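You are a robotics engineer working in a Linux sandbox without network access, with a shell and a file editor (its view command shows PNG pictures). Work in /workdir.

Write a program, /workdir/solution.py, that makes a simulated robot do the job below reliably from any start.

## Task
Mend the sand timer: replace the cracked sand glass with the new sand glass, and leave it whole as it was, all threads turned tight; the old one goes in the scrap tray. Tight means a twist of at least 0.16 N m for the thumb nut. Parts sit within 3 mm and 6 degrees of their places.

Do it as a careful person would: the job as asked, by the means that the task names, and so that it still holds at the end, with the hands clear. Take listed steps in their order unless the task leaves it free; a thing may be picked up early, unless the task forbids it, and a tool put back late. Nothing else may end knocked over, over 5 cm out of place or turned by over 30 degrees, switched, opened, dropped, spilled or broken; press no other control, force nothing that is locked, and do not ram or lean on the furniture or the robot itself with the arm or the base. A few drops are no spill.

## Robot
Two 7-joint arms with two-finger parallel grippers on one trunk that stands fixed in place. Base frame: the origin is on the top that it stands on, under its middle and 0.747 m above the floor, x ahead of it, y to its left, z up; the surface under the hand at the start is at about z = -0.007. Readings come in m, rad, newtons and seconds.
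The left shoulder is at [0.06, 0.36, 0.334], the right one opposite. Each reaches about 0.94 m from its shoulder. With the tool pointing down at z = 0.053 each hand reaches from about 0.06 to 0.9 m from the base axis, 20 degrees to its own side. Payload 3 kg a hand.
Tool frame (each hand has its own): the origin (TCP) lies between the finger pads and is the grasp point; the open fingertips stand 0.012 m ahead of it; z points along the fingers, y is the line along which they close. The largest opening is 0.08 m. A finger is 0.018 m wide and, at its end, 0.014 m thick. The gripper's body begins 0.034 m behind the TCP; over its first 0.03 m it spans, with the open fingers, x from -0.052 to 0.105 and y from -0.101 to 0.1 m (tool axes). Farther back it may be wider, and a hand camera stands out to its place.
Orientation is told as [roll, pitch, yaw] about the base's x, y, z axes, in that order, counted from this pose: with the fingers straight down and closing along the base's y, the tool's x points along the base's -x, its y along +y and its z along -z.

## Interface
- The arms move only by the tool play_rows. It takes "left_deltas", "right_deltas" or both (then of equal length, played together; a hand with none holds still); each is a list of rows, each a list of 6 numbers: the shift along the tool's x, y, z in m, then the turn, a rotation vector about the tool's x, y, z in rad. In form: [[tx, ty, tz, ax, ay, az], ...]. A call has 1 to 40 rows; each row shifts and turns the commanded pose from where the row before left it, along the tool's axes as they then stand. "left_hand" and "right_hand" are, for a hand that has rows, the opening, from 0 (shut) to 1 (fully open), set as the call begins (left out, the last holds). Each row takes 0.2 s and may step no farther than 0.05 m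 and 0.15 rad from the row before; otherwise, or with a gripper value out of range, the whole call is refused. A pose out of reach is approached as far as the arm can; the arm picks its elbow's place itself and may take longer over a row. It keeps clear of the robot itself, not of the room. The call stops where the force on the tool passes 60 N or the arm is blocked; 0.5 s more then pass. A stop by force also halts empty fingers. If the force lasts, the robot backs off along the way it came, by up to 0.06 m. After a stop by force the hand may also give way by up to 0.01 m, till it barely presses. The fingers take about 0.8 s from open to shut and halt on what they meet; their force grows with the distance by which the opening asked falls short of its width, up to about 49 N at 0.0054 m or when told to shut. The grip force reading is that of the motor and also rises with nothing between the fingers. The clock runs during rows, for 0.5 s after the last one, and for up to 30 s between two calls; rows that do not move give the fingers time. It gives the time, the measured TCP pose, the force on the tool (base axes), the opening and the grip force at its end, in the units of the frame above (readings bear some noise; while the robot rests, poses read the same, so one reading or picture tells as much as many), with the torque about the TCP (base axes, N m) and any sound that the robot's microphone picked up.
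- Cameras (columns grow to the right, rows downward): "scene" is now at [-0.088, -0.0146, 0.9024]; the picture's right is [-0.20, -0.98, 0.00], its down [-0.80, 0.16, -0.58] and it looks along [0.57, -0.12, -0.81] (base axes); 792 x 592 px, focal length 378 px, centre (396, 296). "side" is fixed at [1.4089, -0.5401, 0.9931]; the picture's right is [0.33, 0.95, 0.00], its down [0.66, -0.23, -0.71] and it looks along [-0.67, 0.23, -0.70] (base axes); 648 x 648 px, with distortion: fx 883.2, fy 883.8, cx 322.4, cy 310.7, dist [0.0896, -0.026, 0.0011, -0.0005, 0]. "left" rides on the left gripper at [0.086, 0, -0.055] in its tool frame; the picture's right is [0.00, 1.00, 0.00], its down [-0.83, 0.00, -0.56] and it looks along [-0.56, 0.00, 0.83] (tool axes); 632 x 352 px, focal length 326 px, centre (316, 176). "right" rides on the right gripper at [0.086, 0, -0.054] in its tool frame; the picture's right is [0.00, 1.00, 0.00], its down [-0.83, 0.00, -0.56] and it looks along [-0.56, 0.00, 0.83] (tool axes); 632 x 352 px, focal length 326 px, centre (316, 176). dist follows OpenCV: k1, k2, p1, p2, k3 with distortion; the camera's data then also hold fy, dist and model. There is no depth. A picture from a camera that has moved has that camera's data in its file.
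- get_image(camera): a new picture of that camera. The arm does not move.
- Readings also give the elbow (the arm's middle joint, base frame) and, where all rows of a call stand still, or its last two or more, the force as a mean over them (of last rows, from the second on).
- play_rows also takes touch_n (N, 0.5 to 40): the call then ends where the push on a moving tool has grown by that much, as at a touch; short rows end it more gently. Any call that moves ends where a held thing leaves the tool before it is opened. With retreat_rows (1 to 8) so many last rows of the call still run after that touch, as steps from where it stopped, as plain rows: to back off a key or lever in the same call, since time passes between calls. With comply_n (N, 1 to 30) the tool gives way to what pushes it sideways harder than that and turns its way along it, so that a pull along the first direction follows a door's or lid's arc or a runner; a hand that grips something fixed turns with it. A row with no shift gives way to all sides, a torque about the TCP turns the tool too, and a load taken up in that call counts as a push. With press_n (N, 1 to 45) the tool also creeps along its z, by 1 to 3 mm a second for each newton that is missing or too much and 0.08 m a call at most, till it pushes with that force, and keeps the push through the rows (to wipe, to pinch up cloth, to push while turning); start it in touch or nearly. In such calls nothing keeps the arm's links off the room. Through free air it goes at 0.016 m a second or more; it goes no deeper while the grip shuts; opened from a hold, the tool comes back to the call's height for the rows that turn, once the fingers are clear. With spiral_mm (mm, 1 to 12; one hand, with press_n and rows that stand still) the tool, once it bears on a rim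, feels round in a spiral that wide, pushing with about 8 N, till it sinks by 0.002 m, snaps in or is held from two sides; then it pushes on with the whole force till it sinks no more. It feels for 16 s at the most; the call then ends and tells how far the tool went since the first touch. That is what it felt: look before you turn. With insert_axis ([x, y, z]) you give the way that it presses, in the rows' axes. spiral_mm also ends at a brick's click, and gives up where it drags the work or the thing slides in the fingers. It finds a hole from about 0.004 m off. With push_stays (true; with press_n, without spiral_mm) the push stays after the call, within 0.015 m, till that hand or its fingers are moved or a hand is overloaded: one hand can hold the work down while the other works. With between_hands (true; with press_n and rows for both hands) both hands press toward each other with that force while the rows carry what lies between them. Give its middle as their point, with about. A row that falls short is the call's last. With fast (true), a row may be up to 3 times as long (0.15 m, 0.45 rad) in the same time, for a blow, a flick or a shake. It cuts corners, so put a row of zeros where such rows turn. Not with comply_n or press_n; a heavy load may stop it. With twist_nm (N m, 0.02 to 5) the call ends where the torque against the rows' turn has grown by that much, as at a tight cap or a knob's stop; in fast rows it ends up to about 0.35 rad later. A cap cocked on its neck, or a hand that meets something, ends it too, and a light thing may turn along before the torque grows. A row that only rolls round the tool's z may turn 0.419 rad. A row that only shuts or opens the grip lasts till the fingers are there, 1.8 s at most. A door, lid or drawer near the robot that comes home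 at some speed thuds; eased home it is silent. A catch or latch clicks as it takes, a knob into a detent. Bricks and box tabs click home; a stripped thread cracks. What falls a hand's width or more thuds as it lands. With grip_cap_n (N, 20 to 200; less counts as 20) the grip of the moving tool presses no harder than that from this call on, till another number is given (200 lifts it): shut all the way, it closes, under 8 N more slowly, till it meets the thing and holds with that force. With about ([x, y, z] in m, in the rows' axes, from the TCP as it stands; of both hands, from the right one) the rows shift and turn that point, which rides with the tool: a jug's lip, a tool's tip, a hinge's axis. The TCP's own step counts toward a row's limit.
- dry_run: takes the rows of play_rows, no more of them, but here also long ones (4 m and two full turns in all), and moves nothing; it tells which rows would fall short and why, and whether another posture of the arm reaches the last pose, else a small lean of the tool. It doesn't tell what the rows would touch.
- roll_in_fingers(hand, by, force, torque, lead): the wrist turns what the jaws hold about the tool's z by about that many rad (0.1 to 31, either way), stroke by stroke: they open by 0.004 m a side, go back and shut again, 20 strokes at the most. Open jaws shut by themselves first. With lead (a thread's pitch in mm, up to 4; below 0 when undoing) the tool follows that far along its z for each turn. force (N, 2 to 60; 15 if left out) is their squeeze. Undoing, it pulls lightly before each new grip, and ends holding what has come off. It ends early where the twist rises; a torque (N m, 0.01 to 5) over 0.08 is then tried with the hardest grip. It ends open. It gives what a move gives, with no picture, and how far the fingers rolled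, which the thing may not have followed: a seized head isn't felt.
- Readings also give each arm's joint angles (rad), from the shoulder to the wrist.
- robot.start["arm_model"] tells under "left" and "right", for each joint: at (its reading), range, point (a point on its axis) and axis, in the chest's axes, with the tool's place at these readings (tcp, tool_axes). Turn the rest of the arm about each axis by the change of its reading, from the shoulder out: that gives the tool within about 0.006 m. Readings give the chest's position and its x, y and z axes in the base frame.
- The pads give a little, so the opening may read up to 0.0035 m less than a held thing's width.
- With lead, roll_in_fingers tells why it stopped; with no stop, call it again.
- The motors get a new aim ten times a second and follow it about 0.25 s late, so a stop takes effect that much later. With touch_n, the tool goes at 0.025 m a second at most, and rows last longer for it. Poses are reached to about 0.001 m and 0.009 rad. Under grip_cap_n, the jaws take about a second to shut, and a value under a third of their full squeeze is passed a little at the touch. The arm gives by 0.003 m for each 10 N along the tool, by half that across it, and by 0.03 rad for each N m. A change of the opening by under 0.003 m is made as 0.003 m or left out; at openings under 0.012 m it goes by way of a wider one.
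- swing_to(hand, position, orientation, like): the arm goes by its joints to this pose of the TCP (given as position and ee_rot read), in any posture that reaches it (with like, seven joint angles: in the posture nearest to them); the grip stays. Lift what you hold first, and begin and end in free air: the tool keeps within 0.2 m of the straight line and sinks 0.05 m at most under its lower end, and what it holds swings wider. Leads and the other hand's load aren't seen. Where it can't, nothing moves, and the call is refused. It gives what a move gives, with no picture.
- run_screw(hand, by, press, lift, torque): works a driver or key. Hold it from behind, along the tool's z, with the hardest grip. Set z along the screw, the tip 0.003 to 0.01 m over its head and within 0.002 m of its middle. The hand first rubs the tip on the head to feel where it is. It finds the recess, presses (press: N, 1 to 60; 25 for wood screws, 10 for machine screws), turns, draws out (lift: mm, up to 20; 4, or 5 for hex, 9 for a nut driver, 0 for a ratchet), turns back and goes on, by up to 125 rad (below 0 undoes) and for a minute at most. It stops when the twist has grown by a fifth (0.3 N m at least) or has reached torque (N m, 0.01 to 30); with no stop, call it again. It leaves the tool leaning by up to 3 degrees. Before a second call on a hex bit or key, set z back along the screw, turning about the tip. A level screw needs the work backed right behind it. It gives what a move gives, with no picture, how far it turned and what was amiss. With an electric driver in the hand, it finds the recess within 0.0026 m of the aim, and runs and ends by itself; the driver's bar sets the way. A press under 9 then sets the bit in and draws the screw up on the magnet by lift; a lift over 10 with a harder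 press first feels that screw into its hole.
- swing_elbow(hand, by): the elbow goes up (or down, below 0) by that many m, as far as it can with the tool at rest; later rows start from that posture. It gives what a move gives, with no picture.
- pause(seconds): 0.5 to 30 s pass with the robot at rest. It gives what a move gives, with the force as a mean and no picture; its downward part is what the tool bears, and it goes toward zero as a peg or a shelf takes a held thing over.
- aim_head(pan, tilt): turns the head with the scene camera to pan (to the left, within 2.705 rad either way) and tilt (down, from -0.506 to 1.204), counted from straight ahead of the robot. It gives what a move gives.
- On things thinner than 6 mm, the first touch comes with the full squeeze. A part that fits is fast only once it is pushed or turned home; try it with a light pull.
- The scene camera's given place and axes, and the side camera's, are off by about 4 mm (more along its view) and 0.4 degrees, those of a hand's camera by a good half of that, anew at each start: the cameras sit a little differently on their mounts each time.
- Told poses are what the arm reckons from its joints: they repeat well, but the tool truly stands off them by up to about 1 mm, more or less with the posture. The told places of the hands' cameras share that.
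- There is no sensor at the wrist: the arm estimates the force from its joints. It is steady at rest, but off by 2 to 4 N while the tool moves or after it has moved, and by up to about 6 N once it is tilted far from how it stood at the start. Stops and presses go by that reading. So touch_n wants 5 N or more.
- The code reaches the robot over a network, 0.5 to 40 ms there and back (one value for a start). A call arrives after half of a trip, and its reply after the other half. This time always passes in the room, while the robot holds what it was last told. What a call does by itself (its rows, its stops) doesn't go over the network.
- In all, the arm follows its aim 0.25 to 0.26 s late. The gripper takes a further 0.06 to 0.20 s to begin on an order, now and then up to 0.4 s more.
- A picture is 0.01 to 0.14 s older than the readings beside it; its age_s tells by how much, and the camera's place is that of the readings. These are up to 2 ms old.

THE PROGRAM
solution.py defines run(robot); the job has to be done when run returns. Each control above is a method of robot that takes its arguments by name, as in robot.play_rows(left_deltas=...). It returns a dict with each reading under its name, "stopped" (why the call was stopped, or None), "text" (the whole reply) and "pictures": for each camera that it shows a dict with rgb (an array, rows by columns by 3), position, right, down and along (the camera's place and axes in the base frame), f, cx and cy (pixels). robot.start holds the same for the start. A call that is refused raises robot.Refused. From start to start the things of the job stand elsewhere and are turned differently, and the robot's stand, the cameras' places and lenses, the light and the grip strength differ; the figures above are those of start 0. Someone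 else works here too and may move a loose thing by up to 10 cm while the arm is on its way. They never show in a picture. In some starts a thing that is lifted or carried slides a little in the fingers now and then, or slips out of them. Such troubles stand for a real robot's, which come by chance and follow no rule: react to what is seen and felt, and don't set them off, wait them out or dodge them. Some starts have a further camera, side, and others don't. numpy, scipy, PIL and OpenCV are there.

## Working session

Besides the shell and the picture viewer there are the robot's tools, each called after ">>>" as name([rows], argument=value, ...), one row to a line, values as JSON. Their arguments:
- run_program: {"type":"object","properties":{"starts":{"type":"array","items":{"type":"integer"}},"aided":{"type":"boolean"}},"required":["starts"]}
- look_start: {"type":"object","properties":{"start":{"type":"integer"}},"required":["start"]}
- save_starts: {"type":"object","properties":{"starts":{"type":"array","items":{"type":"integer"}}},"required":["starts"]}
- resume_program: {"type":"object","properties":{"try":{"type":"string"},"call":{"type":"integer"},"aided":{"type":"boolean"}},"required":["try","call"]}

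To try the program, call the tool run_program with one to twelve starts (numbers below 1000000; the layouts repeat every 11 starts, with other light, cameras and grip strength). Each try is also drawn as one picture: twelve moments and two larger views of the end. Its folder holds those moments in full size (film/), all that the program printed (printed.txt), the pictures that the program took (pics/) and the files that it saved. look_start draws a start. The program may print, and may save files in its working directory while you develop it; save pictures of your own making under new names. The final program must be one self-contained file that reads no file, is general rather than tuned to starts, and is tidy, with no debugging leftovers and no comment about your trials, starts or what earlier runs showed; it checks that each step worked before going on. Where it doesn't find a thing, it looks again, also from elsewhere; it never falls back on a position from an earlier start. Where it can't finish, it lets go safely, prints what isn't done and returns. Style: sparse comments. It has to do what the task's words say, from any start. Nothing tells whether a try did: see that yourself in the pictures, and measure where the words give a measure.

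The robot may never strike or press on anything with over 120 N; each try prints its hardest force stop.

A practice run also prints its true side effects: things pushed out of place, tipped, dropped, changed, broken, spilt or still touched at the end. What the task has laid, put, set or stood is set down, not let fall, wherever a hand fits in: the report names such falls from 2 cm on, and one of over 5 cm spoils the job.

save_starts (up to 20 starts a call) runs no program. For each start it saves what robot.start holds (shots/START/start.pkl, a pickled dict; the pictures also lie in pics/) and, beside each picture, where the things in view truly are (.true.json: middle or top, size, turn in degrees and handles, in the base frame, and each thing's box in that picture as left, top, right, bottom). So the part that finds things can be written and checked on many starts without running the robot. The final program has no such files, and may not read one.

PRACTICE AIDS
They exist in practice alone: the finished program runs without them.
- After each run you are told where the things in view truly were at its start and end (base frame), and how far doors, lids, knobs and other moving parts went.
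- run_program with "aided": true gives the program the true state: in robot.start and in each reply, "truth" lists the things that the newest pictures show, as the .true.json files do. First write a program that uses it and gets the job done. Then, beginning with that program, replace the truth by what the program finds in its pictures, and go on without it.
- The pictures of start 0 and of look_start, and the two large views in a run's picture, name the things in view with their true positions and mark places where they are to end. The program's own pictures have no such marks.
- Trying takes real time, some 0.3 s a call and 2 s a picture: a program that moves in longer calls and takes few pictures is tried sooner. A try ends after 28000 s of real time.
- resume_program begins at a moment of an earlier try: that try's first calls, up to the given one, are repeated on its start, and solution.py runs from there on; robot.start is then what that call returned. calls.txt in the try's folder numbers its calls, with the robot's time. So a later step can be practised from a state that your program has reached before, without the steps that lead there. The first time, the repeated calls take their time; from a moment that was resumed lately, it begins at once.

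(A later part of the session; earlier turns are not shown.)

```bash
cd /workdir; cat src/f_job.py
```

```text
# ---------------------------------------------------------------- the job

PITCH, THREAD, STROKE, TIGHT = 0.001, 0.0061, 2 * Arm.TWIST, 0.16
ANY_HEADING = np.arange(24) * TURN / 24
LEANING = Rotation.from_rotvec([0, -0.95, 0]).as_matrix()


class Job:
    def __init__(self, robot):
        self.robot, self.readings = robot, dict(robot.start)
        self.arms = [Arm(robot, self.readings, side) for side in ("left", "right")]
        self.frame = Thing("timer", FRAME, 0.058, 0.183, 0.36, TURN / 3)
        self.tray = Thing("scrap tray", TRAY, 0.1, 0.03, 0.5, math.pi)
        self.nuts = [Thing(f"thumb nut {k + 1}", NUT, 0.012, NUT_H, 0.45, 0, 0.0165, 0.023, 0.003) for k in range(3)]
        self.plate = Thing("top plate", PLATE, 0.058, PLATE_H, 0.45, TURN / 3, 0.0237, 0.0258, 0.008)
        self.cup = Thing("cup", CUP, 0.025, CUP_H, 0.45, 0, 0.014, 0.0484, 0.0043)
        self.old = Thing("cracked glass", GLASS, 0.024, GLASS_H, 0.28, 0, 0.118, 0.03, 0.007)
        self.new = Thing("new glass", GLASS + SAND, 0.024, GLASS_H, 0.35, 0, 0.118, 0.03, 0.007)
        for nut, post in zip(self.nuts, POSTS):
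            nut.seat = post + UP * NUT_Z
        self.plate.seat, self.cup.seat = UP * PLATE_Z, UP * CUP_Z
        self.old.seat = self.new.seat = UP * SEAT_Z
        self.fitted = {part: 0.0 for part in [self.old, self.cup, self.plate] + self.nuts}
        self.twists = {}
        self.bench = self.arm = self.home = None

    # -------- what stands where

    def where(self, thing):
        if thing in self.fitted:
            return self.frame.pose @ upright(thing.seat + UP * self.fitted[thing])
        return thing.pose

    def model(self, thing, rough=False):
        """The solids by which a thing is known; the timer's loose-fitting parts only serve for a rough search."""
        if thing is not self.frame:
            return thing.solids
        solids = list(FRAME)
        for part, rise in self.fitted.items():
            if part in self.nuts:
                solids += moved(NUT, part.seat + UP * rise)
            elif part is self.plate and rough:
                solids += moved(DISC, part.seat)
            elif part in (self.plate, self.cup):
                solids += blind(moved(part.solids, part.seat))
        return solids

    def obstacles(self, but=None):
        things = [self.frame, self.tray, self.plate, self.cup, self.old, self.new] + self.nuts
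        left_out = [but, *self.fitted] + [arm.load for arm in self.arms]
        return [t.pose.apply(t.hull) for t in things if t.pose is not None and t not in left_out]

    def clearance(self, pose, but=None, arm=None, pad=0.015):
        return self.bench.clearance((arm or self.arm).underside(pose), self.obstacles(but), pad)

    def raised(self, pose, arm=None):
        """A pose lifted clear of whatever stands under the arm."""
        rise = np.clip(0.01 - self.clearance(pose, arm=arm), 0, max(self.bench.z + 0.45 - pose.p[2], 0))
        return Pose(pose.p + UP * rise, pose.R)

    def head_view(self, pan=None):
        if pan is not None:
            self.readings.update(self.robot.aim_head(pan=pan, tilt=0.95))
        return View(self.robot.get_image(camera="scene")["pictures"]["scene"])

    def survey(self):
        for arm in self.arms:
            self.retire(arm)
        whole = self.model(self.frame, True)
        middle = np.array([0.5, 0.0, 0.0])
        for pan in (None, 0.0, -0.5, 0.5):
            view = self.head_view(pan)
            score, pose = search(view, whole, middle, 0.6, yaws(TURN / 3, 0.5), keep=6)[0]
            if score > self.frame.sure:
                self.frame.pose, self.bench = pose, Bench(view, pose.p)
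                self.tray.pose, self.new.pose = (self.spot_from_afar(view, thing) for thing in (self.tray, self.new))
                if self.tray.pose and self.new.pose:
                    self.bench.map_out([self.frame, self.tray], [self.new])
                    return
        raise Trouble("the timer, the tray and the new glass aren't all to be seen")

    def spot_from_afar(self, view, thing):
        found = search(view, self.model(thing, True), np.array([0.5, 0, self.bench.z]), 0.6, thing.turns, keep=10)
        found = [(score, pose) for score, pose in found if score > 0.9 * thing.sure]
        if thing is self.tray:
            rim = TRAY[0].profile
            found = [(score + 0.5 * self.bench.shows(self.bench.top, pose.apply(rim * [1.4, 1.3, 0.5])).mean()
                      - 0.5 * self.bench.shows(self.bench.top, pose.apply(rim * [0.6, 0.6, 0.5])).mean(), pose)
                     for score, pose in found]
        if thing is not self.frame:
            found = [(score, pose) for score, pose in found if np.linalg.norm(pose.p - self.frame.pose.p) > 0.05]
        return max(found, key=lambda item: item[0])[1] if found else None

    def look(self):
        view = self.arm.look()
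        if self.arm.load:
            for s in self.arm.load.solids:
                view.cover((view.hand @ self.arm.held).apply(
                    s.at + np.concatenate([ring(r + 0.002, z) for r, z in s.profile])))
        return view

    def recognise(self, view, thing, radius=0.008):
        """Move a thing to where a picture shows it, if that is within radius of its last place."""
        pose, solids = thing.pose, self.model(thing, radius > 0.02)
        if radius > 0.02:
            rises = (-0.008, 0.0, 0.008) if radius > 0.1 else (0.0,)
            pose = search(view, solids, pose.p, radius, thing.turns, rises, 6)[0][1]
        score, pose = search(view, solids, pose.p, 0.008, [pose.R @ R for R in yaws(thing.period, 0.05)], keep=3)[0]
        if score < thing.sure:
            return False
        yaw = thing.pose.yaw + wrap(pose.yaw - thing.pose.yaw, thing.period or TURN)
        pose = upright(np.r_[pose.p[:2], thing.pose.p[2]], yaw)
        thing.pose = refine([view], solids, pose, [0.003, 0.003, 0, 0, 0, 0.05 * bool(thing.period)])[0]
        return True

    def overlooking(self, p, twist, height=0.34):
        """High over a place, leaning so that the camera looks nearly straight down; the elbow stays in front."""
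        arm = self.arm
        outward = 0.07 * math.cos(twist - arm.sign * math.pi / 4)
        reach = np.clip(arm.reach(p) + outward, 0.32 + 0.48 * height, 0.73) - outward
        return arm.twisted(arm.around(reach, arm.bearing(p), self.bench.z + height), twist).nudged([0, 0, 0, 0, 0.35, 0])

    def seek(self, thing):
        """Look for a thing from high up and from several sides, then with the head."""
        for twist in np.array([0.8, 2.3, -0.8]) * self.arm.sign:
            self.travel(self.overlooking(thing.pose.p, twist))
            if self.recognise(self.look(), thing, 0.14):
                return
        self.retire(self.arm)
        pose = self.spot_from_afar(self.head_view(), thing)
        if pose is None:
            raise Trouble(f"the {thing.name} isn't to be seen")
        thing.pose = upright(np.r_[pose.p[:2], thing.pose.p[2]], pose.yaw)

    def sight(self, thing, station):
        """Go to station(), a pose near the thing, until the thing is seen from there where it is thought to be."""
        for _ in range(5):
            self.travel(station())
            view, before = self.look(), thing.pose
            if not self.recognise(view, thing):
                if not self.recognise(view, thing, 0.04):
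                    self.seek(thing)
            elif np.linalg.norm(thing.pose.p - before.p) < 0.006:
                return view
        raise Trouble(f"the {thing.name} can't be made out")

    def pinpoint(self, thing, station):
        """Come to station() by way of a view at right angles, since a camera is sure only across its view."""
        arm, solids = self.arm, self.model(thing)
        for _ in range(3):
            first = self.sight(thing, lambda: self.raised(station().nudged([0, 0, 0, 0, 0, arm.aside(station())])))
            self.travel(station())
            views, pose = [first, self.look()], thing.pose
            if thing is not self.frame:
                shifts = np.outer(np.arange(-14, 15) * 0.001, unit(first.camera.p - pose.apply(UP * thing.height / 2)))
                pose = Pose(pose.p + shifts[views[1].scan(solids, pose, shifts, 2.5).argmax()], pose.R)
            pose = refine(views, solids, pose, [0.003, 0.003, 0.001, 0, 0, 0.05 * bool(thing.period)])[0]
            if min(view.score(solids, pose) for view in views) > 0.8 * thing.sure:
                level = abs(pose.p[2] - thing.pose.p[2]) < 0.002
                thing.pose = Pose(np.r_[pose.p[:2], thing.pose.p[2]], pose.R) if level else pose
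                return views
            self.seek(thing)
        raise Trouble(f"the {thing.name} can't be made out")

    # -------- getting about

    @staticmethod
    def outside(arm, pose):
        """The same wrist pose with the arm stretched out over the work, where it is free to lean and straighten."""
        above = arm.twisted(arm.around(0.62, arm.bearing(pose.p), 0.33), arm.twist(pose))
        return Pose(above.p, above.R @ turn_z(-pose.yaw) @ pose.R)

    def retire(self, arm):
        goal = arm.twisted(arm.around(0.52, 0.5 * arm.sign, 0.42), arm.sign * math.pi / 4)
        if np.linalg.norm(arm.aim.p - goal.p) < 0.01:
            return
        if arm.aim.tilt > 0.5:
            self.travel(self.outside(arm, arm.aim), arm)
        if self.arm:
            self.travel(goal, arm)
        else:
            arm.move(goal, 0.045, 0.02)

    def travel(self, goal, arm=None):
        """Go to a pose, no higher than it takes to clear everything on the way."""
        arm = arm or self.arm
        start = arm.aim
        if np.linalg.norm((goal.p - start.p)[:2]) > 0.015 or abs(arm.twist(goal) - arm.twist(start)) > 0.1:
            way = np.array([self.raised(pose, arm).p for pose in arm.path(start, goal, 30)])
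            spans = np.linalg.norm(way[:, None, :2] - way[:, :2], axis=2)
            heights = (way[:, 2] - 0.8 * np.maximum(spans - 0.03, 0)).max(1)
            arm.rise_to(heights[0])
            arm.square_elbow()
            arm.glide(Pose(np.r_[goal.p[:2], heights[-1]], goal.R), 0.035, heights)
            arm.square_elbow()
        arm.move(goal, 0.03, 0.002)

    def roomiest(self, p, headings, but=None):
        """The hand's pose at p, out of several headings, with the most room and the least twist."""
        poses = [upright(p, heading) for heading in headings]
        poses = [pose for pose in poses if abs(self.arm.twist(pose)) <= Arm.TWIST + 0.05]
        return max(poses, key=lambda pose: min(self.clearance(pose, but), 0.02)
                   - 0.002 * abs(self.arm.twist(pose) - self.arm.sign * 0.4))

    def use(self, *things):
        """Work with the arm that reaches these things best."""
        def strain(arm):
            reaches = np.array([arm.reach(self.where(thing).p) for thing in things])
            return np.abs(reaches - 0.5).max() + (reaches.max() > 0.77) - 0.12 * (arm is self.arm)

        best, idle = sorted(self.arms, key=strain)
        self.retire(idle)
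        self.switch_to(best)

    def switch_to(self, arm):
        if arm is not self.arm:
            for each in self.arms:
                self.retire(each)
            self.arm = arm
        if not arm.calibrated:
            self.calibrate()

    def calibrate(self):
        """Find how the hand's camera really sits, from three sides of the timer and a touch on it."""
        arm, frame = self.arm, self.frame
        solids = self.model(frame)
        for _ in range(3):
            self.seek(frame)
            self.travel(arm.twisted(frame.pose.apply(UP * 0.245), TURN / 3))
            views = [self.look()]
            for _ in range(2):
                arm.roll(-TURN / 3)
                views.append(self.look())
            turns = [frame.pose.R @ turn_z(a) for a in (-0.06, 0, 0.06)]
            found = [search(v, solids, frame.pose.p, 0.018, turns, np.arange(-5, 6) * 0.003)[0] for v in views]
            if min(score for score, _ in found) > frame.sure:
                break
        else:
            raise Trouble("the timer can't be made out")
        terms = np.concatenate([np.c_[np.eye(3), -v.camera.R] for v in views] + [np.c_[np.zeros((3, 3)), np.eye(3) / 10]])
        x = np.linalg.lstsq(terms, np.concatenate([pose.p for _, pose in found] + [np.zeros(3)]), rcond=None)[0]
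        arm.mount = upright(x[3:])
        for view in views:
            view.camera = view.camera @ arm.mount
        pose, rest = refine(views, solids, Pose(x[:3], found[0][1].R), [0.003] * 3 + [0, 0, 0.05], [0.002] * 3 + [0.005] * 3)
        table = frame.pose.p[2] if any(a.calibrated for a in self.arms) else self.feel_table(pose)
        arm.mount = arm.mount @ rest @ upright(UP @ views[0].camera.R * (table - pose.p[2]))
        frame.pose = upright(np.r_[pose.p[:2], table], pose.yaw)
        arm.calibrated = True

    def feel_table(self, timer):
        arm, knob = self.arm, PLATE_Z + PLATE_H + Arm.TIP
        arm.jaws(0.0)
        arm.move(Pose(timer.apply(UP * (knob + 0.014)), arm.pose.R), 0.02, 0.002)
        if arm.lower(upright(timer.apply(UP * (knob - 0.016)))) < 0.001:
            raise Trouble("the timer's knob isn't felt where it is seen")
        table = arm.pose.p[2] - knob
        arm.rise_to(table + knob + 0.04)
        self.bench.z = self.tray.pose.p[2] = table
        self.new.pose.p[2] = table + 0.008
        return table

    # -------- taking and setting down

    def headings(self, part):
        """Parts in the timer are held between two posts; so is the plate, which shows two of its holes then."""
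        if part in self.fitted or part is self.plate:
            return self.where(part).yaw + np.arange(3) * TURN / 3
        return ANY_HEADING

    def grasp(self, part):
        arm = self.arm
        arm.jaws(0.0)
        if abs(arm.read("opening") - part.width + 0.001) > 0.004:
            arm.jaws(part.opening)
            return False
        part.pose = self.where(part)
        held = arm.pose.inverse() @ part.pose
        arm.load, arm.held = part, upright(held.p * [1, 0, 1], held.yaw)
        return True

    def take(self, part):
        arm = self.arm
        if part in self.nuts and part in self.fitted:
            return self.unscrew(part)
        landmark = self.frame if part in self.fitted else part

        def station():
            p = self.where(part).apply(UP * part.grip)
            return self.roomiest(p, self.headings(part), landmark).nudged([0, 0, 0.06, 0, 0, 0])

        arm.jaws(max(part.opening, 0.035))
        self.pinpoint(landmark, station)
        hand = upright(self.where(part).apply(UP * part.grip), arm.aim.yaw)
        arm.move(hand.nudged([0, 0, 0.02, 0, 0, 0]), 0.02, 0.0007)
        if arm.lower(hand) > 0.002 or not self.grasp(part):
            raise Trouble(f"the {part.name} can't be gripped")
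        self.fitted.pop(part, None)
        arm.shift(UP * 0.024, 8)
        arm.shift(UP * 0.02, 2)

    def gauge(self):
        """Measure how the load sits in the fingers; it may have slid down in them."""
        arm, part = self.arm, self.arm.load
        view = arm.look()
        view.camera = view.hand.inverse() @ view.camera
        shifts = np.array([(x, 0, z) for x in np.arange(-12, 13) for z in np.arange(-28, 9)]) * 5e-4
        scores = view.scan(part.solids, arm.held, shifts, 2.0) - np.abs(shifts) @ [25, 0, 6]
        pose = Pose(arm.held.p + shifts[scores.argmax()], arm.held.R)
        pose = refine([view], part.solids, pose, [3e-4, 2e-4, 0.002, 0.01, 0.01, 0.05 * bool(part.period)])[0]
        if view.score(part.solids, pose) > part.sure:
            arm.held = pose

    def set_down(self, goal, leeway):
        """Lower the load onto a pose and let go; if it is held up on the way, lift it again and say so."""
        arm = self.arm
        hand = goal @ arm.held.inverse()
        top = max(arm.pose.p[2], hand.p[2] + leeway + 0.004)
        arm.move(Pose(np.r_[hand.p[:2], top], hand.R), 0.02, 0.001)
        arm.move(hand.nudged([0, 0, leeway + 0.004, 0, 0, 0]), 0.015, 0.0004)
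        if arm.lower(hand.nudged([0, 0, -0.004, 0, 0, 0])) > 0.0065:
            self.gauge()
        if (arm.pose @ arm.held).p[2] - goal.p[2] > 0.003:
            arm.rise_to(top, 0.01)
            return False
        self.let_go()
        return True

    def offset(self, view, part, pose, rises=(0.0,)):
        """How far from a pose a part between the open fingers is seen, in the hand's axes."""
        play = (part.opening - part.width) / 2 + 0.0015
        shifts = np.array([(x, y, z) for x in np.arange(-5, 6) * 5e-4 for y in np.arange(-play, play, 5e-4) for z in rises])
        return shifts[view.scan(part.solids, pose, shifts @ view.hand.R.T, 2.0).argmax()]

    def let_go(self):
        """Open the fingers and draw them off. A part may cling to a pad: a dip wipes it off, a new grip centres it."""
        arm, part, lift = self.arm, self.arm.load, 0.012
        part.pose, away = arm.pose @ arm.held, arm.aim.R[:, 2]
        for attempt in range(5):
            arm.load = None
            arm.jaws(part.opening)
            arm.shift(-away * 0.001)
            arm.shift(away * (lift + 0.001), 3)
            _, aside, rise = self.offset(arm.look(), part, part.pose, (0.0, lift))
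            if not rise and (abs(aside) < 0.0012 or attempt > 0):
                return
            arm.shift(-away * lift, 4)
            arm.jaws(part.width - 0.001)
            arm.load = part
        raise Trouble(f"the {part.name} clings to the fingers")

    def free_place(self, part, hulls):
        """The best bare place for a part, and the hand's heading there."""
        arm, bench = self.arm, self.bench
        places = bench.cells[::2, ::2].reshape(-1, 3) * FLAT + UP * bench.z
        gap = np.min([apart(places, hull) for hull in hulls], axis=0) - part.radius
        room = bench.room[::2, ::2].ravel() - part.radius
        reach = np.linalg.norm(places[:, :2] - arm.shoulder, axis=1)
        distance = np.linalg.norm(places - self.frame.pose.p, axis=1)
        cost = (distance + 3 * np.maximum(np.abs(reach - 0.53) - 0.15, 0) + 4 * np.maximum(0.06 - room, 0)
                + 3 * np.maximum(0.04 - gap, 0) + 4 * np.maximum(0.14 + part.radius / 2 - distance, 0))
        usable = np.flatnonzero((gap > 0.015) & (room > 0.015) & (reach > 0.29) & (reach < 0.76) & (places[:, 0] > 0.2))
        twists = sorted(np.linspace(-2.2, 2.2, 15), key=lambda twist: abs(twist - 0.4 * arm.sign))
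        for _, k, pad in sorted((cost[k] - 12 * pad, k, pad) for k in usable for pad in (0.028, 0.016, 0.008)):
            for twist in twists:
                hand = arm.twisted(places[k] + UP * part.grip, twist)
                if bench.clearance(np.r_[arm.body(hand), arm.fingertips(hand, part.opening + 0.006)], hulls, pad) > 0.01:
                    return places[k], hand.yaw
        raise Trouble(f"there is no room for the {part.name}")

    def put(self, part, place, heading):
        arm = self.arm
        goal = upright(place, heading + arm.held.yaw)
        self.travel((goal @ arm.held.inverse()).nudged([0, 0, 0.045, 0, 0, 0]))
        self.gauge()
        if not self.set_down(goal, 0.004):
            self.bench.room[np.linalg.norm(self.bench.cells - place, axis=2) < part.radius + 0.04] = 0
            raise Trouble(f"the {part.name} can't be set down")
        part.pose = upright(np.r_[part.pose.p[:2], place[2]], part.pose.yaw)
        arm.shift(UP * 0.04, 3)

    def park(self, part):
        """Set a part aside, leaving room for the larger ones that are still to come and for the glass in the tray."""
        hulls = self.obstacles() + [self.tray.pose.apply(self.old.hull)]
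        for later in (self.plate, self.cup):
            if later in self.fitted and self.old in self.fitted and later.radius > part.radius:
                hulls.append(self.free_place(later, hulls)[0] + ring(max(later.radius, 0.043), later.height))
        self.put(part, *self.free_place(part, hulls))

    def scrap(self, part):
        arm, tray = self.arm, self.tray
        self.sight(tray, lambda: self.raised(arm.twisted(tray.pose.apply(UP * 0.18), arm.sign * 0.8) @ upright([-0.04, 0, 0])))
        place = tray.pose.apply(UP * 0.004)
        self.put(part, place, self.roomiest(place + UP * part.grip, ANY_HEADING, tray).yaw)

    def fit(self, part):
        """Set the glass, the cup or the plate in its place in the timer."""
        arm, frame = self.arm, self.frame

        def station():
            p = frame.pose.apply(UP * (frame.height + 0.012 - arm.held.p[2]))
            return self.roomiest(p, frame.pose.yaw + np.arange(3) * TURN / 3, frame)

        for _ in range(4):
            self.pinpoint(frame, station)
            hand = arm.aim
            self.gauge()
            yaw = hand.yaw + arm.held.yaw
            if part.period:
                yaw += wrap(frame.pose.yaw - yaw, part.period)
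            leeway = 0.021 if part is self.plate else 0.01
            if self.set_down(upright(frame.pose.apply(part.seat), yaw), leeway):
                self.fitted[part] = 0.0
                arm.rise_to(frame.pose.p[2] + 0.23)
                return
        raise Trouble(f"the {part.name} doesn't go into its place")
```

```bash
cd /workdir; cat src/g_nuts.py src/h_fallen.py src/i_main.py
```

```text
    # -------- the nuts

    def at_nut(self, nut, twist, above=0.0):
        return self.arm.twisted(self.where(nut).apply(UP * (nut.grip + above)), twist)

    def inward(self, nut):
        return -unit(self.frame.pose.R @ (nut.seat * FLAT))

    def nut_rise(self, nut, views):
        """How high a nut stands over its seat in two crossed views."""
        pose, shifts = self.where(nut), np.outer(np.arange(-16, 17) * 2.5e-4, UP)
        pose = Pose(pose.p + shifts[sum(view.scan(NUT, pose, shifts, 2.0) for view in views).argmax()], pose.R)
        pose = refine(views, NUT, pose, [5e-4, 5e-4, 0.002, 0, 0, 0])[0]
        if max(view.score(NUT, pose) for view in views) < 0.7 * nut.sure:
            raise Trouble(f"{nut.name} isn't seen on its stud")
        return self.frame.pose.local(pose.p)[2] - NUT_Z

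    def reach_nut(self, nut, twist):
        arm = self.arm
        arm.jaws(nut.opening)
        views = self.pinpoint(self.frame, lambda: self.at_nut(nut, twist, 0.045))
        rise = self.nut_rise(nut, views)
        if abs(rise - self.fitted[nut]) > 0.0008:
            self.fitted[nut] = max(rise, 0.0)
        arm.move(self.at_nut(nut, twist, 0.02), 0.015, 0.001)
        if arm.lower(self.at_nut(nut, twist)) > 0.002:
            raise Trouble(f"the fingers don't go round {nut.name}")

    def follow(self, part, views):
        """Find the timer again round the part that is between the fingers; returns how far it has swung."""
        before, axis = self.frame.pose, part.seat * FLAT
        rough, fine = (moved(self.model(self.frame, flag), -axis) for flag in (True, False))
        pivot = np.r_[self.arm.pose.p[:2], before.p[2]]
        for span in (0.7, math.pi):
            turns = [turn_z(before.yaw + a) for a in np.arange(-span, span, 0.05)]
            poses = [refine(views, rough, pose, [0.002, 0.002, 0.001, 0, 0, 0.05])[0]
                     for view in views for _, pose in search(view, rough, pivot, 0.003, turns, keep=3)[:1]]
            score, pose = max(((np.mean([v.score(rough, pose) for v in views]), pose) for pose in poses), key=lambda x: x[0])
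            if score > self.frame.sure:
                pose = refine(views, fine, Pose(np.r_[pose.p[:2], pivot[2]], pose.R), [0.001, 0.001, 0, 0, 0, 0.02])[0]
                self.frame.pose = pose @ upright(-axis)
                return wrap(pose.yaw - before.yaw)
        raise Trouble("the timer is lost from sight")

    def pinch(self, nut):
        if abs(self.arm.jaws(0.0) - nut.width) > 0.004:
            raise Trouble(f"{nut.name} can't be gripped")

    def grip_nut(self, nut):
        """A light push down and toward the middle keeps all three feet on the table, so the timer doesn't swing."""
        arm = self.arm
        arm.move(upright(self.at_nut(nut, 0).p, arm.aim.yaw), 0.005)
        self.pinch(nut)
        arm.shift(0.0008 * self.inward(nut) - 0.0016 * UP)

    def turn_nut(self, nut, angle, **options):
        stopped = self.arm.roll(angle, UP * angle / TURN * PITCH, **options)
        if stopped:
            raise Trouble(f"{nut.name} doesn't turn: {stopped}")
        self.fitted[nut] = float(np.clip(self.fitted[nut] + angle / TURN * PITCH, 0, THREAD))

    def free_nut(self, nut):
        """Open the fingers till the nut stands midway between them; returns that picture."""
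        arm = self.arm
        for _ in range(4):
            arm.jaws(nut.opening)
            view = self.look()
            if abs(self.offset(view, nut, upright(np.r_[arm.pose.p[:2], self.where(nut).p[2]]))[1]) < 0.0019:
                return view
            arm.jaws(nut.width - 0.001)
        raise Trouble(f"{nut.name} clings to the fingers")

    def regrip(self, nut, twist):
        """Let a nut go and wind the wrist back; returns the timer's swing and the nut's height as they are seen."""
        arm = self.arm
        arm.shift((arm.pose.p - arm.aim.p) * FLAT)
        views = [self.free_nut(nut)]
        arm.wind(twist, UP * (self.at_nut(nut, 0).p[2] - arm.pose.p[2]))
        views.append(self.look())
        return self.follow(nut, views), self.nut_rise(nut, views)

    def unscrew(self, nut):
        """Run a nut up its stud and lift it off. Strokes are short until the timer is seen not to swing along."""
        self.reach_nut(nut, -Arm.TWIST)
        if self.fitted[nut] > THREAD - 0.0008 and self.lift_nut(nut):
            return
        left, angle, swung = THREAD - self.fitted[nut] + 0.5 * PITCH, TURN / 12, 0.0
        for _ in range(24):
            self.grip_nut(nut)
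            self.turn_nut(nut, angle)
            swing, rise = self.regrip(nut, -Arm.TWIST)
            left = max(left - (angle - swing) / TURN * PITCH, THREAD - rise - 0.0008)
            if left < 0 and self.lift_nut(nut):
                return
            angle, swung = (STROKE, swung) if abs(swing) < 0.15 else (TURN / 12, swung + abs(swing))
            if swung > 0.9:
                break
        raise Trouble(f"{nut.name} doesn't come off")

    def lift_nut(self, nut):
        """Lift a nut a little, and on if the timer stays behind."""
        arm, frame = self.arm, self.frame
        arm.move(upright(self.at_nut(nut, 0).p, arm.aim.yaw), 0.005, 0.0007)
        if not self.grasp(nut):
            return False
        rise = self.fitted.pop(nut)
        self.recognise(self.look(), frame)
        rest = frame.pose
        for _ in range(2):
            before = frame.pose
            arm.shift(UP * 0.005, 3)
            if self.recognise(self.look(), frame) and np.linalg.norm(frame.pose.p - before.p) < 0.0013:
                arm.shift(UP * 0.028, 4)
                return True
        arm.shift(-UP * 0.01, 5)
        frame.pose, self.fitted[nut], arm.load = rest, rise, None
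        self.regrip(nut, -Arm.TWIST)
        return False

    def start_nut(self, nut):
        """Set the held nut on its stud and give it its first turn."""
        arm, frame = self.arm, self.frame
        self.pinpoint(frame, lambda: arm.twisted(frame.pose.apply(nut.seat + UP * (0.035 + nut.grip)), Arm.TWIST))
        self.gauge()
        hand = upright(frame.pose.apply(nut.seat + UP * THREAD), arm.aim.yaw + arm.held.yaw) @ arm.held.inverse()
        arm.move(hand.nudged([0, 0, 0.007, 0, 0, 0]), 0.01, 0.0005)
        if arm.lower(hand.nudged([0, 0, -0.003, 0, 0, 0])) > 0.0055:
            raise Trouble(f"{nut.name} doesn't go onto its stud")
        arm.shift(0.0006 * self.inward(nut) - 0.0008 * UP)
        self.fitted[nut], arm.load = THREAD, None
        self.turn_nut(nut, -STROKE, about=arm.held.p)
        self.regrip(nut, Arm.TWIST)

    def screw_on(self, nut):
        """Run a nut down its stud to just short of its seat."""
        if nut in self.fitted:
            self.reach_nut(nut, Arm.TWIST)
        else:
            self.carry(nut, self.start_nut, self.frame)
        for count in range(14):
            flats = min(math.floor(12 * self.fitted[nut] / PITCH - 1.5), 9)
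            if flats <= 0:
                return self.arm.shift(UP * 0.045, 3)
            self.grip_nut(nut)
            self.turn_nut(nut, -flats * TURN / 12)
            swing, rise = self.regrip(nut, Arm.TWIST)
            self.fitted[nut] -= swing / TURN * PITCH
            self.fitted[nut] = float(np.clip(self.fitted[nut], rise - 0.0007, rise + 0.0007))
            if swing < -0.3 and rise < PITCH:
                self.fitted[nut] = 0.0
            if count > 2 and rise > THREAD - PITCH:
                break
        self.arm.shift(UP * 0.045, 3)
        self.unscrew(nut)
        raise Trouble(f"{nut.name} doesn't run down its thread")

    # -------- with both hands

    def turn_timer(self, goal):
        """Turn and slide the timer on the table by its knob, which may creep round in the fingers."""
        arm, frame, plate = self.arm, self.frame, self.plate

        def missing():
            return wrap(goal.yaw - frame.pose.yaw), (goal.p - frame.pose.p) * FLAT

        def there():
            return abs(missing()[0]) < 0.06 and np.linalg.norm(missing()[1]) < 0.008

        def station():
            poses = [self.where(plate) @ upright(UP * (plate.grip + 0.048), k * TURN / 6) for k in range(6)]
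            return min(poses, key=lambda pose: abs(arm.twist(pose) + 0.6 * missing()[0]))

        for _ in range(4):
            if there():
                return
            arm.jaws(plate.width + 0.006)
            self.pinpoint(frame, station)
            hand = upright(self.where(plate).apply(UP * (plate.grip + 0.002)), arm.aim.yaw)
            arm.move(hand.nudged([0, 0, 0.02, 0, 0, 0]), 0.015, 0.0007)
            if arm.lower(hand) > 0.002 or abs(arm.jaws(0.0) - plate.width) > 0.004:
                raise Trouble("the timer's knob can't be gripped")
            arm.shift(-0.002 * UP)
            for _ in range(8):
                angle, by = missing()
                angle = float(np.clip(angle, -0.6, 0.6))
                if there() or abs(arm.twist(arm.aim) + angle) > Arm.TWIST + 0.1:
                    break
                by = unit(by) * min(np.linalg.norm(by), 0.003 + 0.01 * abs(angle))
                arm.roll(angle, by, rate=0.15)
                frame.pose = upright(frame.pose.p + by, frame.pose.yaw + angle)
                self.follow(plate, [self.look()])
            arm.ease()
            arm.jaws(plate.width + 0.006)
            arm.shift(UP * 0.045, 3)
        raise Trouble("the timer can't be turned")

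    def beside(self, timer, nut, heading, back=0.0):
        """The helping hand's pose with its fingers on both sides of a nut; it leans away from the working hand."""
        return (upright(timer.apply(nut.seat + UP * self.fitted[nut]), heading)
                @ Pose(np.array([-0.004 - back, 0, 0.019 + back / 3]), LEANING))

    def stance(self, nut):
        """Which arm steadies the timer for a nut, at which other nut, and how the timer has to stand for that."""
        options = []
        for helper, worker in (self.arms, self.arms[::-1]):
            other = self.nuts[(self.nuts.index(nut) - helper.sign) % 3]
            slant = math.atan2(*(nut.seat - other.seat)[1::-1])
            for angle in (0.95, 0.7, 1.2, 0.45):
                heading = helper.bearing(self.home.p) - helper.sign * angle
                timer = upright(self.home.p, heading - slant)
                room = min(self.clearance(self.beside(timer, other, heading, back), self.frame, helper, 0.035)
                           for back in (0, 0.03, 0.06, 0.13))
                cost = (100 * max(0.015 - room, 0) + 10 * max(worker.reach(timer.p) - 0.65, 0)
                        + abs(angle - 0.95) + 0.1 * (worker is not self.arm))
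                options.append((cost, worker, helper, other, slant, timer))
        return min(options, key=lambda option: option[0])[1:]

    def steadied(self, nut, work, sense):
        """The timer is too light to bear a twist, so the other hand steadies it at the next nut and feels the twist there."""
        worker, helper, other, slant, timer = self.stance(nut)
        frame = self.frame
        self.switch_to(worker)
        self.turn_timer(timer)
        self.reach_nut(nut, worker.twist(upright(self.where(nut).p, frame.pose.yaw + slant + (6 - sense) * TURN / 12)))
        heading = frame.pose.yaw + slant
        ready = self.beside(frame.pose, other, heading, 0.13)
        helper.jaws(0.04)
        if helper.aim.tilt < 0.5:
            self.travel(self.outside(helper, ready), helper)
        self.travel(ready, helper)
        try:
            helper.move(self.beside(frame.pose, other, heading, 0.025), 0.02, 0.001)
            helper.move(self.beside(frame.pose, other, heading), 0.005, 0.001)
            idle, lever = np.array(helper.read("ft_force")), sense * np.cross(frame.pose.R @ (nut.seat - other.seat), UP)
            helper.jaws(other.width + 0.003)
            work(nut, lambda: float((helper.read("ft_force") - idle) @ lever))
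        finally:
            helper.jaws(0.04)
            helper.move(ready, 0.02)
        worker.shift(UP * 0.045, 3)

    def loosen(self, nut, felt):
        """Undo a nut till felt(), the twist on it, is gone."""
        arm = self.arm
        start = arm.twist(arm.aim)
        for stroke in range(8):
            self.pinch(nut)
            self.turn_nut(nut, TURN / 6, rate=0.07)
            twist = felt()
            arm.jaws(nut.opening)
            if stroke and twist < TIGHT:
                return
            arm.wind(start)
        raise Trouble(f"{nut.name} doesn't come loose")

    def tighten(self, nut, felt):
        """Turn a nut in short strokes till felt(), the twist on it, is well over what counts as tight."""
        arm = self.arm
        start, wanted = arm.twist(arm.aim), 2 * TIGHT
        for _ in range(20):
            self.pinch(nut)
            twist = 0.0
            while twist < 2 * TIGHT and start - arm.twist(arm.aim) < TURN / 6 - 0.01:
                self.turn_nut(nut, -TURN / (36 if twist < 0.3 * TIGHT else 72))
                twist = max(twist, felt())
            arm.jaws(nut.opening)
            if twist >= wanted:
                self.twists[nut], self.fitted[nut] = twist, 0.0
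                return
            if twist > TIGHT:
                wanted = max(0.85 * wanted, 1.2 * TIGHT)
            arm.wind(start)
        raise Trouble(f"{nut.name} doesn't get tight")

    # -------- parts that have fallen

    def look_round(self, p):
        """Pictures of a place from four sides."""
        arm, views = self.arm, []
        arm.jaws(Arm.SPAN)
        for twist in np.array([2.2, 0.8, -0.8, -2.2]) * math.copysign(1, arm.twist(arm.aim)):
            self.travel(self.raised(self.overlooking(arm.twisted(p, twist).apply(np.array([-0.07, 0, 0])), twist, 0.26)))
            views.append(self.look())
        return views

    # -------- all of it

    def back_off(self):
        arm = self.arm
        arm.ease()
        if not arm.load and arm.read("gripper_force") > 5:
            arm.jaws(arm.read("opening") + 0.007)
        arm.shift(UP * np.clip(self.bench.z + 0.33 - arm.pose.p[2], 0, 0.045), 6)

    def persist(self, step, *args):
        """Do a step; after a mishap, get clear and go at it again."""
        trouble = None
        for _ in range(7):
            try:
                if trouble:
                    self.back_off()
                return step(*args)
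            except Dropped:
                trouble = Trouble(f"the {self.arm.load.name} slipped out of the fingers")
                self.lose_load()
            except Trouble as mishap:
                trouble = mishap
            print(f"Mishap: {trouble}")
        raise trouble

    def lose_load(self):
        arm, part = self.arm, self.arm.load
        part.pose, part.fallen, arm.load = arm.pose @ arm.held, True, None

    def carry(self, part, put, to):
        if self.arm.load is not part:
            if part.fallen:
                self.find_fallen(part)
            self.use(part, to)
            self.take(part)
        put(part)

    def mend(self):
        frame = self.frame
        self.survey()
        self.persist(self.use, frame, self.tray)
        self.home, main = frame.pose, self.arm
        for nut in self.nuts:
            self.persist(self.steadied, nut, self.loosen, 1)
        self.persist(self.switch_to, main)
        for part in self.nuts + [self.plate, self.cup]:
            self.persist(self.carry, part, self.park, frame)
        self.persist(self.carry, self.old, self.scrap, self.tray)
        for part in (self.new, self.cup, self.plate):
            self.persist(self.carry, part, self.fit, frame)
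        for nut in self.nuts:
            self.persist(self.screw_on, nut)
        for nut in self.nuts:
            self.persist(self.steadied, nut, self.tighten, -1)
        self.persist(self.turn_timer, self.home)
        for arm in self.arms:
            self.retire(arm)


def run(robot):
    Job(robot).mend()
```

```bash
cd /workdir; cat dev/tail.py dev/inject.py dev/m_data.py dev/m_knob.py dev/ed.py; cat v/l.sh v/pic.py v/track.py
```

```text
# ================= development only
import json, traceback, time, pickle
LOG = open('log.txt', 'w')
def fm(v, k=1000, d=1): return '[' + ','.join('%.*f' % (d, x * k) for x in np.ravel(v)) + ']'
def show(x):
    if isinstance(x, Pose): return fm(x.p) + 'y%.1f' % math.degrees(x.yaw) + ('t%.1f' % math.degrees(x.tilt) if x.tilt > 0.002 else '')
    if isinstance(x, Thing): return x.name
    if isinstance(x, (float, np.floating)): return '%.4g' % x
    if isinstance(x, np.ndarray): return fm(x)
    if isinstance(x, (tuple, list)): return '(' + ' '.join(show(y) for y in x[:6]) + ')'
    if isinstance(x, View): return 'view%d' % getattr(x, 'n', 0)
    if isinstance(x, Arm): return x.side
    if callable(x): return getattr(x, '__name__', 'f')
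    return str(x)[:60]
DEPTH = [0]
def log(*a): print(' ' * DEPTH[0] + ' '.join(map(str, a)), file=LOG, flush=True)
ARM_MODEL = {'left': {'at': [0.551, 0.21869, 0.06754, 1.58563, -0.01484, 1.3371, 0.61959], 'range': [[-2.86234, 2.86234], [-1.72788, 1.72788], [-2.86234, 2.86234], [0.10472, 3.03687], [-2.86234, 2.86234], [-0.57596, 3.12414], [-3.64774, 2.07694]], 'point': [[0.06, 0.36, 0.0], [0.06, 0.36, 0.0], [0.1184, 0.3241, 0.3085], [0.184, 0.2773, 0.2906], [0.5042, 0.05, 0.2822], [0.5042, 0.05, 0.2822], [0.5758, -0.0012, 0.1753]], 'axis': [[0.0, 0.0, -1.0], [0.5236, 0.852, 0.0], [-0.1849, 0.1136, -0.9762], [0.5785, 0.8155, -0.0146], [-0.7916, 0.5657, 0.231], [0.5814, 0.8136, -0.0002], [-0.0003, 0.0005, 1.0]], 'slides': [False, False, False, False, False, False, False], 'tcp': [0.5758, -0.0013, 0.0753], 'tool_axes': [[-1.0, 0.0008, -0.0003], [0.0008, 1.0, -0.0005], [0.0003, -0.0005, -1.0]]}, 'right': {'at': [-0.17279, -0.58713, -0.05829, 2.45254, -0.03386, 1.27514, -0.21328], 'range': [[-2.86234, 2.86234], [-1.72788, 1.72788], [-2.86234, 2.86234], [0.10472, 3.03687], [-2.86234, 2.86234], [-0.57596, 3.12414], [-3.64774, 2.07694]], 'point': [[0.06, -0.36, 0.0], [0.06, -0.36, 0.0], [-0.1125, -0.3299, 0.2631], [-0.0457, -0.3464, 0.3087], [0.3363, -0.4313, 0.2759], [0.3363, -0.4313, 0.2759], [0.4224, -0.4498, 0.169]], 'axis': [[0.0, 0.0, 1.0], [0.1719, 0.9851, 0.0], [-0.5457, 0.0953, 0.8325], [0.2194, 0.9751, 0.0323], [0.9354, -0.2009, -0.2909], [0.2099, 0.9777, -0.0001], [0.0005, -0.0002, -1.0]], 'slides': [False, False, False, False, False, False, False], 'tcp': [0.4225, -0.4498, 0.069], 'tool_axes': [[-1.0, -0.0017, -0.0005], [-0.0017, 1.0, -0.0002], [0.0005, -0.0002, -1.0]]}}
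class Spy:
    def __init__(s, robot): s.r, s.start, s.Refused, s.n, s.truth, s.t, s.pics = robot, {'arm_model': ARM_MODEL, **robot.start}, robot.Refused, 0, None, 0, []
    def __getattr__(s, name):
        def call(**k):
            o = getattr(s.r, name)(**k); s.n += 1; s.t = o.get('time_s', s.t)
            s.truth = o.get('truth', s.truth)
            if name == 'play_rows':
                h = 'left' if 'left_deltas' in k else 'right'; rows = np.array(k[h + '_deltas'])
                ex = {a: b for a, b in k.items() if 'deltas' not in a}
                L = [l for l in o['text'].split('\n') if not l.startswith(('right', 'chest', 'head', 'left', 'time', 'stops so'))]
                log('.', s.n, 't%.0f' % s.t, h[0], len(rows), fm(rows[:, :3].sum(0)), '%.2f' % rows[:, 5].sum(), *['%s=%s' % (a[-5:], show(b)) for a, b in ex.items()], '> p', fm(o[h + '_position']), fm(o[h + '_ee_rot'], 57.3), 'F', fm(o[h + '_ft_force'], 1), 'Tz%.2f' % o[h + '_ft_torque'][2], 'H', fm(o[('left' if h == 'right' else 'right') + '_ft_force'], 1), 'q', fm(o[h + '_joint angles'][:3], 1, 2), 'o%.1f' % (o[h + '_opening'] * 1000), 'g%.0f' % o[h + '_gripper_force'], *[l[:110] for l in L])
            else:
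                s.pics.append(dict(n=s.n, name=name, truth=s.truth))
                log('.', s.n, name, *list(k.values())[:1], fm(o[k['hand'] + '_joint angles'], 1, 2) + str(o['stopped'] or '') if name == 'swing_to' else ' '.join('%s%sy%g%s' % (t['name'][:5], fm(t['centre'], d=0), t['yaw'], 't%g' % t['tilt'] if t.get('tilt') else '') for t in s.truth or [] if 'yaw' in t and 'centre' in t and t['name'][:7] not in ('timer l', 'scrap t', 'spares ')))
            return o
        return call
def trace(cls, name, pre=False, extra=None):
    f = getattr(cls, name)
    def g(self, *a, **k):
        if pre: log('>', name, *map(show, a))
        DEPTH[0] += pre
        try: r = f(self, *a, **k)
        finally: DEPTH[0] -= pre
        if not pre or r is not None: log('=', name, *map(show, a), '->', show(r), extra(self, *a) if extra else '')
        return r
    setattr(cls, name, g)
for name in 'steadied look_round survey calibrate seek take park scrap fit unscrew screw_on start_nut turn_timer tighten loosen let_go rescue recover set_upright find_fallen check'.split():
    if hasattr(Job, name): trace(Job, name, True)
NAMES = {'timer': ('timer frame', 0.0853, 90), 'top plate': ('top plate', 0.013, 90), 'new glass': ('new sand glass', 0.058, 0), 'cracked glass': ('cracked sand glass', 0.058, 0), 'thumb nut': ('thumb nut', 0.01, 0), 'cup': ('cup', 0.0055, 0)}
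def true_of(job, thing, near=None):
    name, dz, dy = NAMES.get(thing.name.rstrip(' 123'), (thing.name, 0, 0))
    c = [t for t in job.robot.truth or [] if name in t['name'] and 'centre' in t]
    if not c: return None
    near = job.where(thing).p if near is None else near
    t = min(c, key=lambda t: np.linalg.norm(np.array(t['centre']) - near))
    return upright(np.array(t['centre']) - UP * dz, math.radians(t['yaw'] + dy)), t.get('tilt', 0)
def terr(job, thing=None, pose=None):
    thing = thing or job.frame; pose = pose or job.where(thing); t = true_of(job, thing, pose.p)
    return 'ERR%sy%.1f t%g' % (fm(pose.p - t[0].p), math.degrees(wrap(pose.yaw - t[0].yaw, thing.period or 1e-9)), t[1]) if t else ''
LAST = [0, 0]
_search = search
def search(*a, **k):
    r = _search(*a, **k); LAST[:] = r[0] if r else (0, 0); return r
trace(Job, 'recognise', extra=lambda s, v, t, *a: 's%.2f %s' % (LAST[0], show(t.pose)))
trace(Job, 'pinpoint', extra=lambda s, t, *a: show(t.pose) + ' ' + terr(s, t))
trace(Job, 'gauge', extra=lambda s, *a: 'held ' + show(s.arm.held) + (lambda t: ' TRUE ' + fm(s.arm.pose.local(t[0].p)) + 't%g' % t[1] if t else '')(true_of(s, s.arm.load, s.arm.pose.p)))
trace(Job, 'follow', extra=lambda s, n, *a: 's%.2f rise %.2f nut %s %s' % (LAST[0], s.fitted[n] * 1000, show(s.where(n)), terr(s)))
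for name in 'feel_table spot_from_afar set_down grasp nut_rise lift_nut twist_home offset free_place'.split():
    if hasattr(Job, name): trace(Job, name)
trace(Arm, 'lower')
_play = Arm.play
def play(self, rows, **k):
    try: return _play(self, rows, **k)
    finally: log('~', fm(self.pose.p - self.aim.p))
Arm.play = play
def run(robot):
    spy = Spy(robot); job = Job(spy); t0 = time.time()
    try:
        main(job)
        print('done', spy.n, 'calls', spy.t, 's')
    except Exception as e:
        log(traceback.format_exc()); print('FAILED', spy.n, spy.t, repr(e)[:200], traceback.format_exc().strip().split('\n')[-4].strip()[-60:])
    log('mounts', *[fm(a.mount.p) + fm(Rotation.from_matrix(a.mount.R).as_rotvec(), 57.3, 2) for a in job.arms], 'real', time.time() - t0)
    json.dump(spy.pics, open('pics.json', 'w'))
    json.dump({a.side: [a.mount.p.tolist(), a.mount.R.tolist()] for a in job.arms}, open('mounts.json', 'w'))
def main(job): job.mend()

RNG = np.random.default_rng()
DROP = dict(delay=None, t0=None)
_play2 = Arm.play
def play(self, rows, **k):
    rows = list(rows)
    if self.load and DROP['delay'] is not None and not k:
        t, z = self.robot.t, self.pose.p[2]
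        DROP.setdefault('z', z)
        for i, row in enumerate(rows):
            if DROP['t0'] is None and z > DROP['z'] + 0.02: DROP['t0'] = t
            if DROP['t0'] is not None and t >= DROP['t0'] + DROP['delay']:
                DROP.update(delay=None, t0=None); DROP.pop('z')
                if i: _play2(self, rows[:i])
                load, self.load = self.load, None
                log('INJECTED DROP', load.name)
                _play2(self, [self.STILL], **{self.side + '_hand': min(1, (self.read('opening') + 0.005) / 0.08)})
                _play2(self, rows[i:i + 2] + [[0, 0, 0.012, 0, 0, 0]])
                _play2(self, [self.STILL], **{self.side + '_hand': 0.0})
                self.load = load
                if self.read('opening') > 0.01: log('DID NOT DROP'); raise Trouble('no drop')
                raise Dropped
            t += 0.2; z += row[2]
    return _play2(self, rows, **k)
Arm.play = play
_look = Arm.look
def look(self):
    v = _look(self); v.n = self.robot.n; v.truth = self.robot.truth; return v
Arm.look = look
def tp(p): return None if p is None else (np.array(p.p), np.array(p.R))
def things_of(job): return [job.frame, job.tray, job.plate, job.cup, job.old, job.new] + job.nuts
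def save_case(job, part, views, p0, found=None):
    d = dict(part=part.name, p0=tp(p0), z=job.bench.z, poses={t.name: tp(t.pose) for t in things_of(job)}, fitted={t.name: r for t, r in job.fitted.items()}, found=tp(found),
             views=[dict(n=v.n, camera=tp(v.camera), hand=tp(v.hand), covered=np.packbits(v.covered), truth=v.truth) for v in views], side=job.arm.side)
    pickle.dump(d, open('case%04d.pkl' % job.robot.n, 'wb'))
def true_fallen(job, part, views, near):
    name = NAMES[part.name.rstrip(' 123')][0]
    c = [t for v in views for t in v.truth or [] if name in t['name'] and 'centre' in t]
    if part in job.nuts:
        others = [job.where(n).apply(UP * 0.01) for n in job.nuts if n is not part]
        c = [t for t in c if min(np.linalg.norm(o - t['centre']) for o in others) > 0.015]
    return min(c, key=lambda t: np.linalg.norm(near - t['centre'])) if c else None
def main(job):
    frame = job.frame
    job.survey(); job.persist(job.use, frame, job.tray)
    job.home, first = frame.pose, job.arm
    for nut in job.nuts: job.persist(job.steadied, nut, job.loosen, 1)
    job.persist(job.switch_to, first)
    o = job.robot.r.dry_run(right_deltas=[[0, 0, 0.01, 0, 0, 0]]); log('DRY', {k: v for k, v in o.items()})
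    o = job.robot.r.dry_run(right_deltas=[[0, 0, 0.01, 0, 0, 0], [-0.9, 0, 0, 0, 0, 0]]); log('DRY', {k: v for k, v in o.items()})
    for part, put in [(n, job.park) for n in job.nuts + [job.plate, job.cup]] + [(job.old, job.scrap), (job.new, job.fit)]:
        if STOP and part is not job.new: continue
        for k in range(3):
            DROP.update(delay=RNG.uniform(0, 4.5) if k == 0 else RNG.uniform(2.5, 5), t0=None); DROP.pop('z', None)
            d = DROP['delay']
            def step():
                try: job.carry(part, put, frame)
                except Dropped: job.lose_load(); job.back_off()
            job.persist(step)
            if not part.fallen: break
            p0 = part.pose; part.pose = None
            views = job.look_round(p0.p); save_case(job, part, views, p0)
            t = true_fallen(job, part, views, p0.p); part.fallen = False
            if not t: print(part.name, 'unseen'); break
            c = np.array(t['centre']); rel = frame.pose.local(c)
            print(part.name[:7], '%.1f' % d, 'r%.0f' % (1000 * np.hypot(*frame.pose.local(p0.p)[:2])), '> r%.0f z%.0f t%d' % (1000 * np.hypot(*rel[:2]), 1000 * rel[2], t['tilt']), end='; ')
            part.pose = upright(c - UP * part.height / 2)
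            if part is not job.new and np.linalg.norm(frame.pose.apply(part.seat) - part.pose.p) < 0.011 and t['tilt'] < 8:
                job.fitted[part] = frame.pose.local(part.pose.p)[2] - part.seat[2]; continue
            if part not in job.nuts and rel[2] > 0.05: STOP.append(1)
            break
STOP = []
def main(job):
    frame = job.frame
    job.survey(); job.persist(job.use, frame, job.tray)
    job.home, first = frame.pose, job.arm
    for nut in job.nuts: job.persist(job.steadied, nut, job.loosen, 1)
    job.persist(job.switch_to, first); job.use(frame)
    arm, nut = job.arm, job.nuts[0]
    def T():
        arm.look(); t = [t for t in job.robot.truth if t['name'] == 'timer frame']
        return t[0] if t else dict(tilt=99, centre=0, yaw=0)
    job.reach_nut(nut, -Arm.TWIST); print('lift while on:', job.lift_nut(nut), T()['tilt']); arm.shift(UP * 0.045, 3)
    job.unscrew(nut)
    for k in range(2):
        arm.load = None; arm.jaws(0.03); arm.shift(UP * 0.02, 2); job.fitted[nut] = THREAD
        n = job.robot.n; job.unscrew(nut); print('retake', job.robot.n - n, end='; ')
    job.start_nut(nut); arm.shift(UP * 0.045, 3)
    plate = job.plate
    for mode in 'BA':
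        def station():
            poses = [job.where(plate) @ upright(UP * (plate.grip + 0.048), k * TURN / 6) for k in range(6)]
            return min(poses, key=lambda pose: abs(arm.twist(pose) + 0.6))
        for k in range(36):
            if k % 6 == 0:
                arm.jaws(plate.width + 0.006); arm.shift(UP * 0.03, 2)
                job.pinpoint(frame, station)
                hand = upright(job.where(plate).apply(UP * (plate.grip + 0.002)), arm.aim.yaw)
                arm.move(hand.nudged([0, 0, 0.02, 0, 0, 0]), 0.015, 0.0007); arm.lower(hand)
            arm.jaws(0)
            if mode == 'B': arm.shift(-0.002 * UP)
            for j in range(3):
                arm.roll(0.5 * (-1) ** k, rate=0.15); time.sleep(0.8)
            arm.ease(); arm.jaws(plate.width + 0.006); arm.rise_to(hand.p[2])
            t = T()
            if t['tilt'] > 2: print(mode, k, 'TILT', t); return
        print(mode, 'ok', t['centre'], end='; ')
def sub(f,*pairs):
    f='/workdir/src/'+f; s=open(f).read()
    for a,b in pairs:
        assert s.count(a)==1,(f,a,s.count(a)); s=s.replace(a,b)
    open(f,'w').write(s)
def between(f,a,b,new):
    f='/workdir/src/'+f; s=open(f).read(); i=s.index(a); j=s.index(b,i) if b else len(s); open(f,'w').write(s[:i]+new+s[j:])
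#!/bin/bash
# run_start fromline toline [filter]
sed -n "$2,$3p" /workdir/runs/$1/log.txt | grep -v "^ *~" | grep -v "${4:-NOTHING}" | sed -e 's/^ *//; s/ get_image .*/ img/; s/ q \[[^]]*\]//; s/(view0 view0)//; s/view0 //; s/<lambda> //; s/stopped in row \([0-9]*\) ([a-z]* hand): the force on the tool changed.*/TOUCH\1/; s/thumb nut /n/g; s/^\. \([0-9]*\) t[0-9]* [rl] [0-9]* \[[^]]*\] [-0-9.]* /\1 /; s/> p //; s/uch_n=5 //; s/  */ /g' | cut -c1-${W:-150}
import json,glob
def pic(run,n):
    P=[p for p in json.load(open(f'/workdir/runs/{run}/pics.json')) if p['name']=='get_image']
    F=sorted((f for f in glob.glob(f'/workdir/runs/{run}/pics/*.png') if not f.split('/')[-1].startswith('000_')),key=lambda f:int(f.split('/')[-1].split('_')[0]))
    assert len(P)==len(F),(len(P),len(F))
    i=min(range(len(P)),key=lambda i:abs(P[i]['n']-n)); return F[i],P[i]
if __name__=='__main__':
    import sys; from mont import mont
    ns=list(map(int,sys.argv[3:])); mont([pic(sys.argv[1],n)[0] for n in ns],int(sys.argv[2]),'/tmp/m.png',1,[str(pic(sys.argv[1],n)[1]['n']) for n in ns])
import sys,re
last=None;ctx=''
for i,l in enumerate(open(f'/workdir/runs/{sys.argv[1]}/log.txt'),1):
    if re.match(r' *> ',l): ctx=l.strip()[:34]
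    m=re.search(r'\. (\d+) get_image.*?timer\[(-?\d+),(-?\d+),(-?\d+)\]y(-?\d+)(t\d+)?',l)
    if m:
        p=[int(m[k]) for k in (2,3,4)]
        if last is None or max(abs(a-b) for a,b in zip(p,last))>int(sys.argv[2]) or m[6]:
            print(f'L{i} c{m[1]} {ctx} {p} y{m[5]} {m[6] or ""}'); last=p
            if m[6] and int(m[6][1:])>20: break
```

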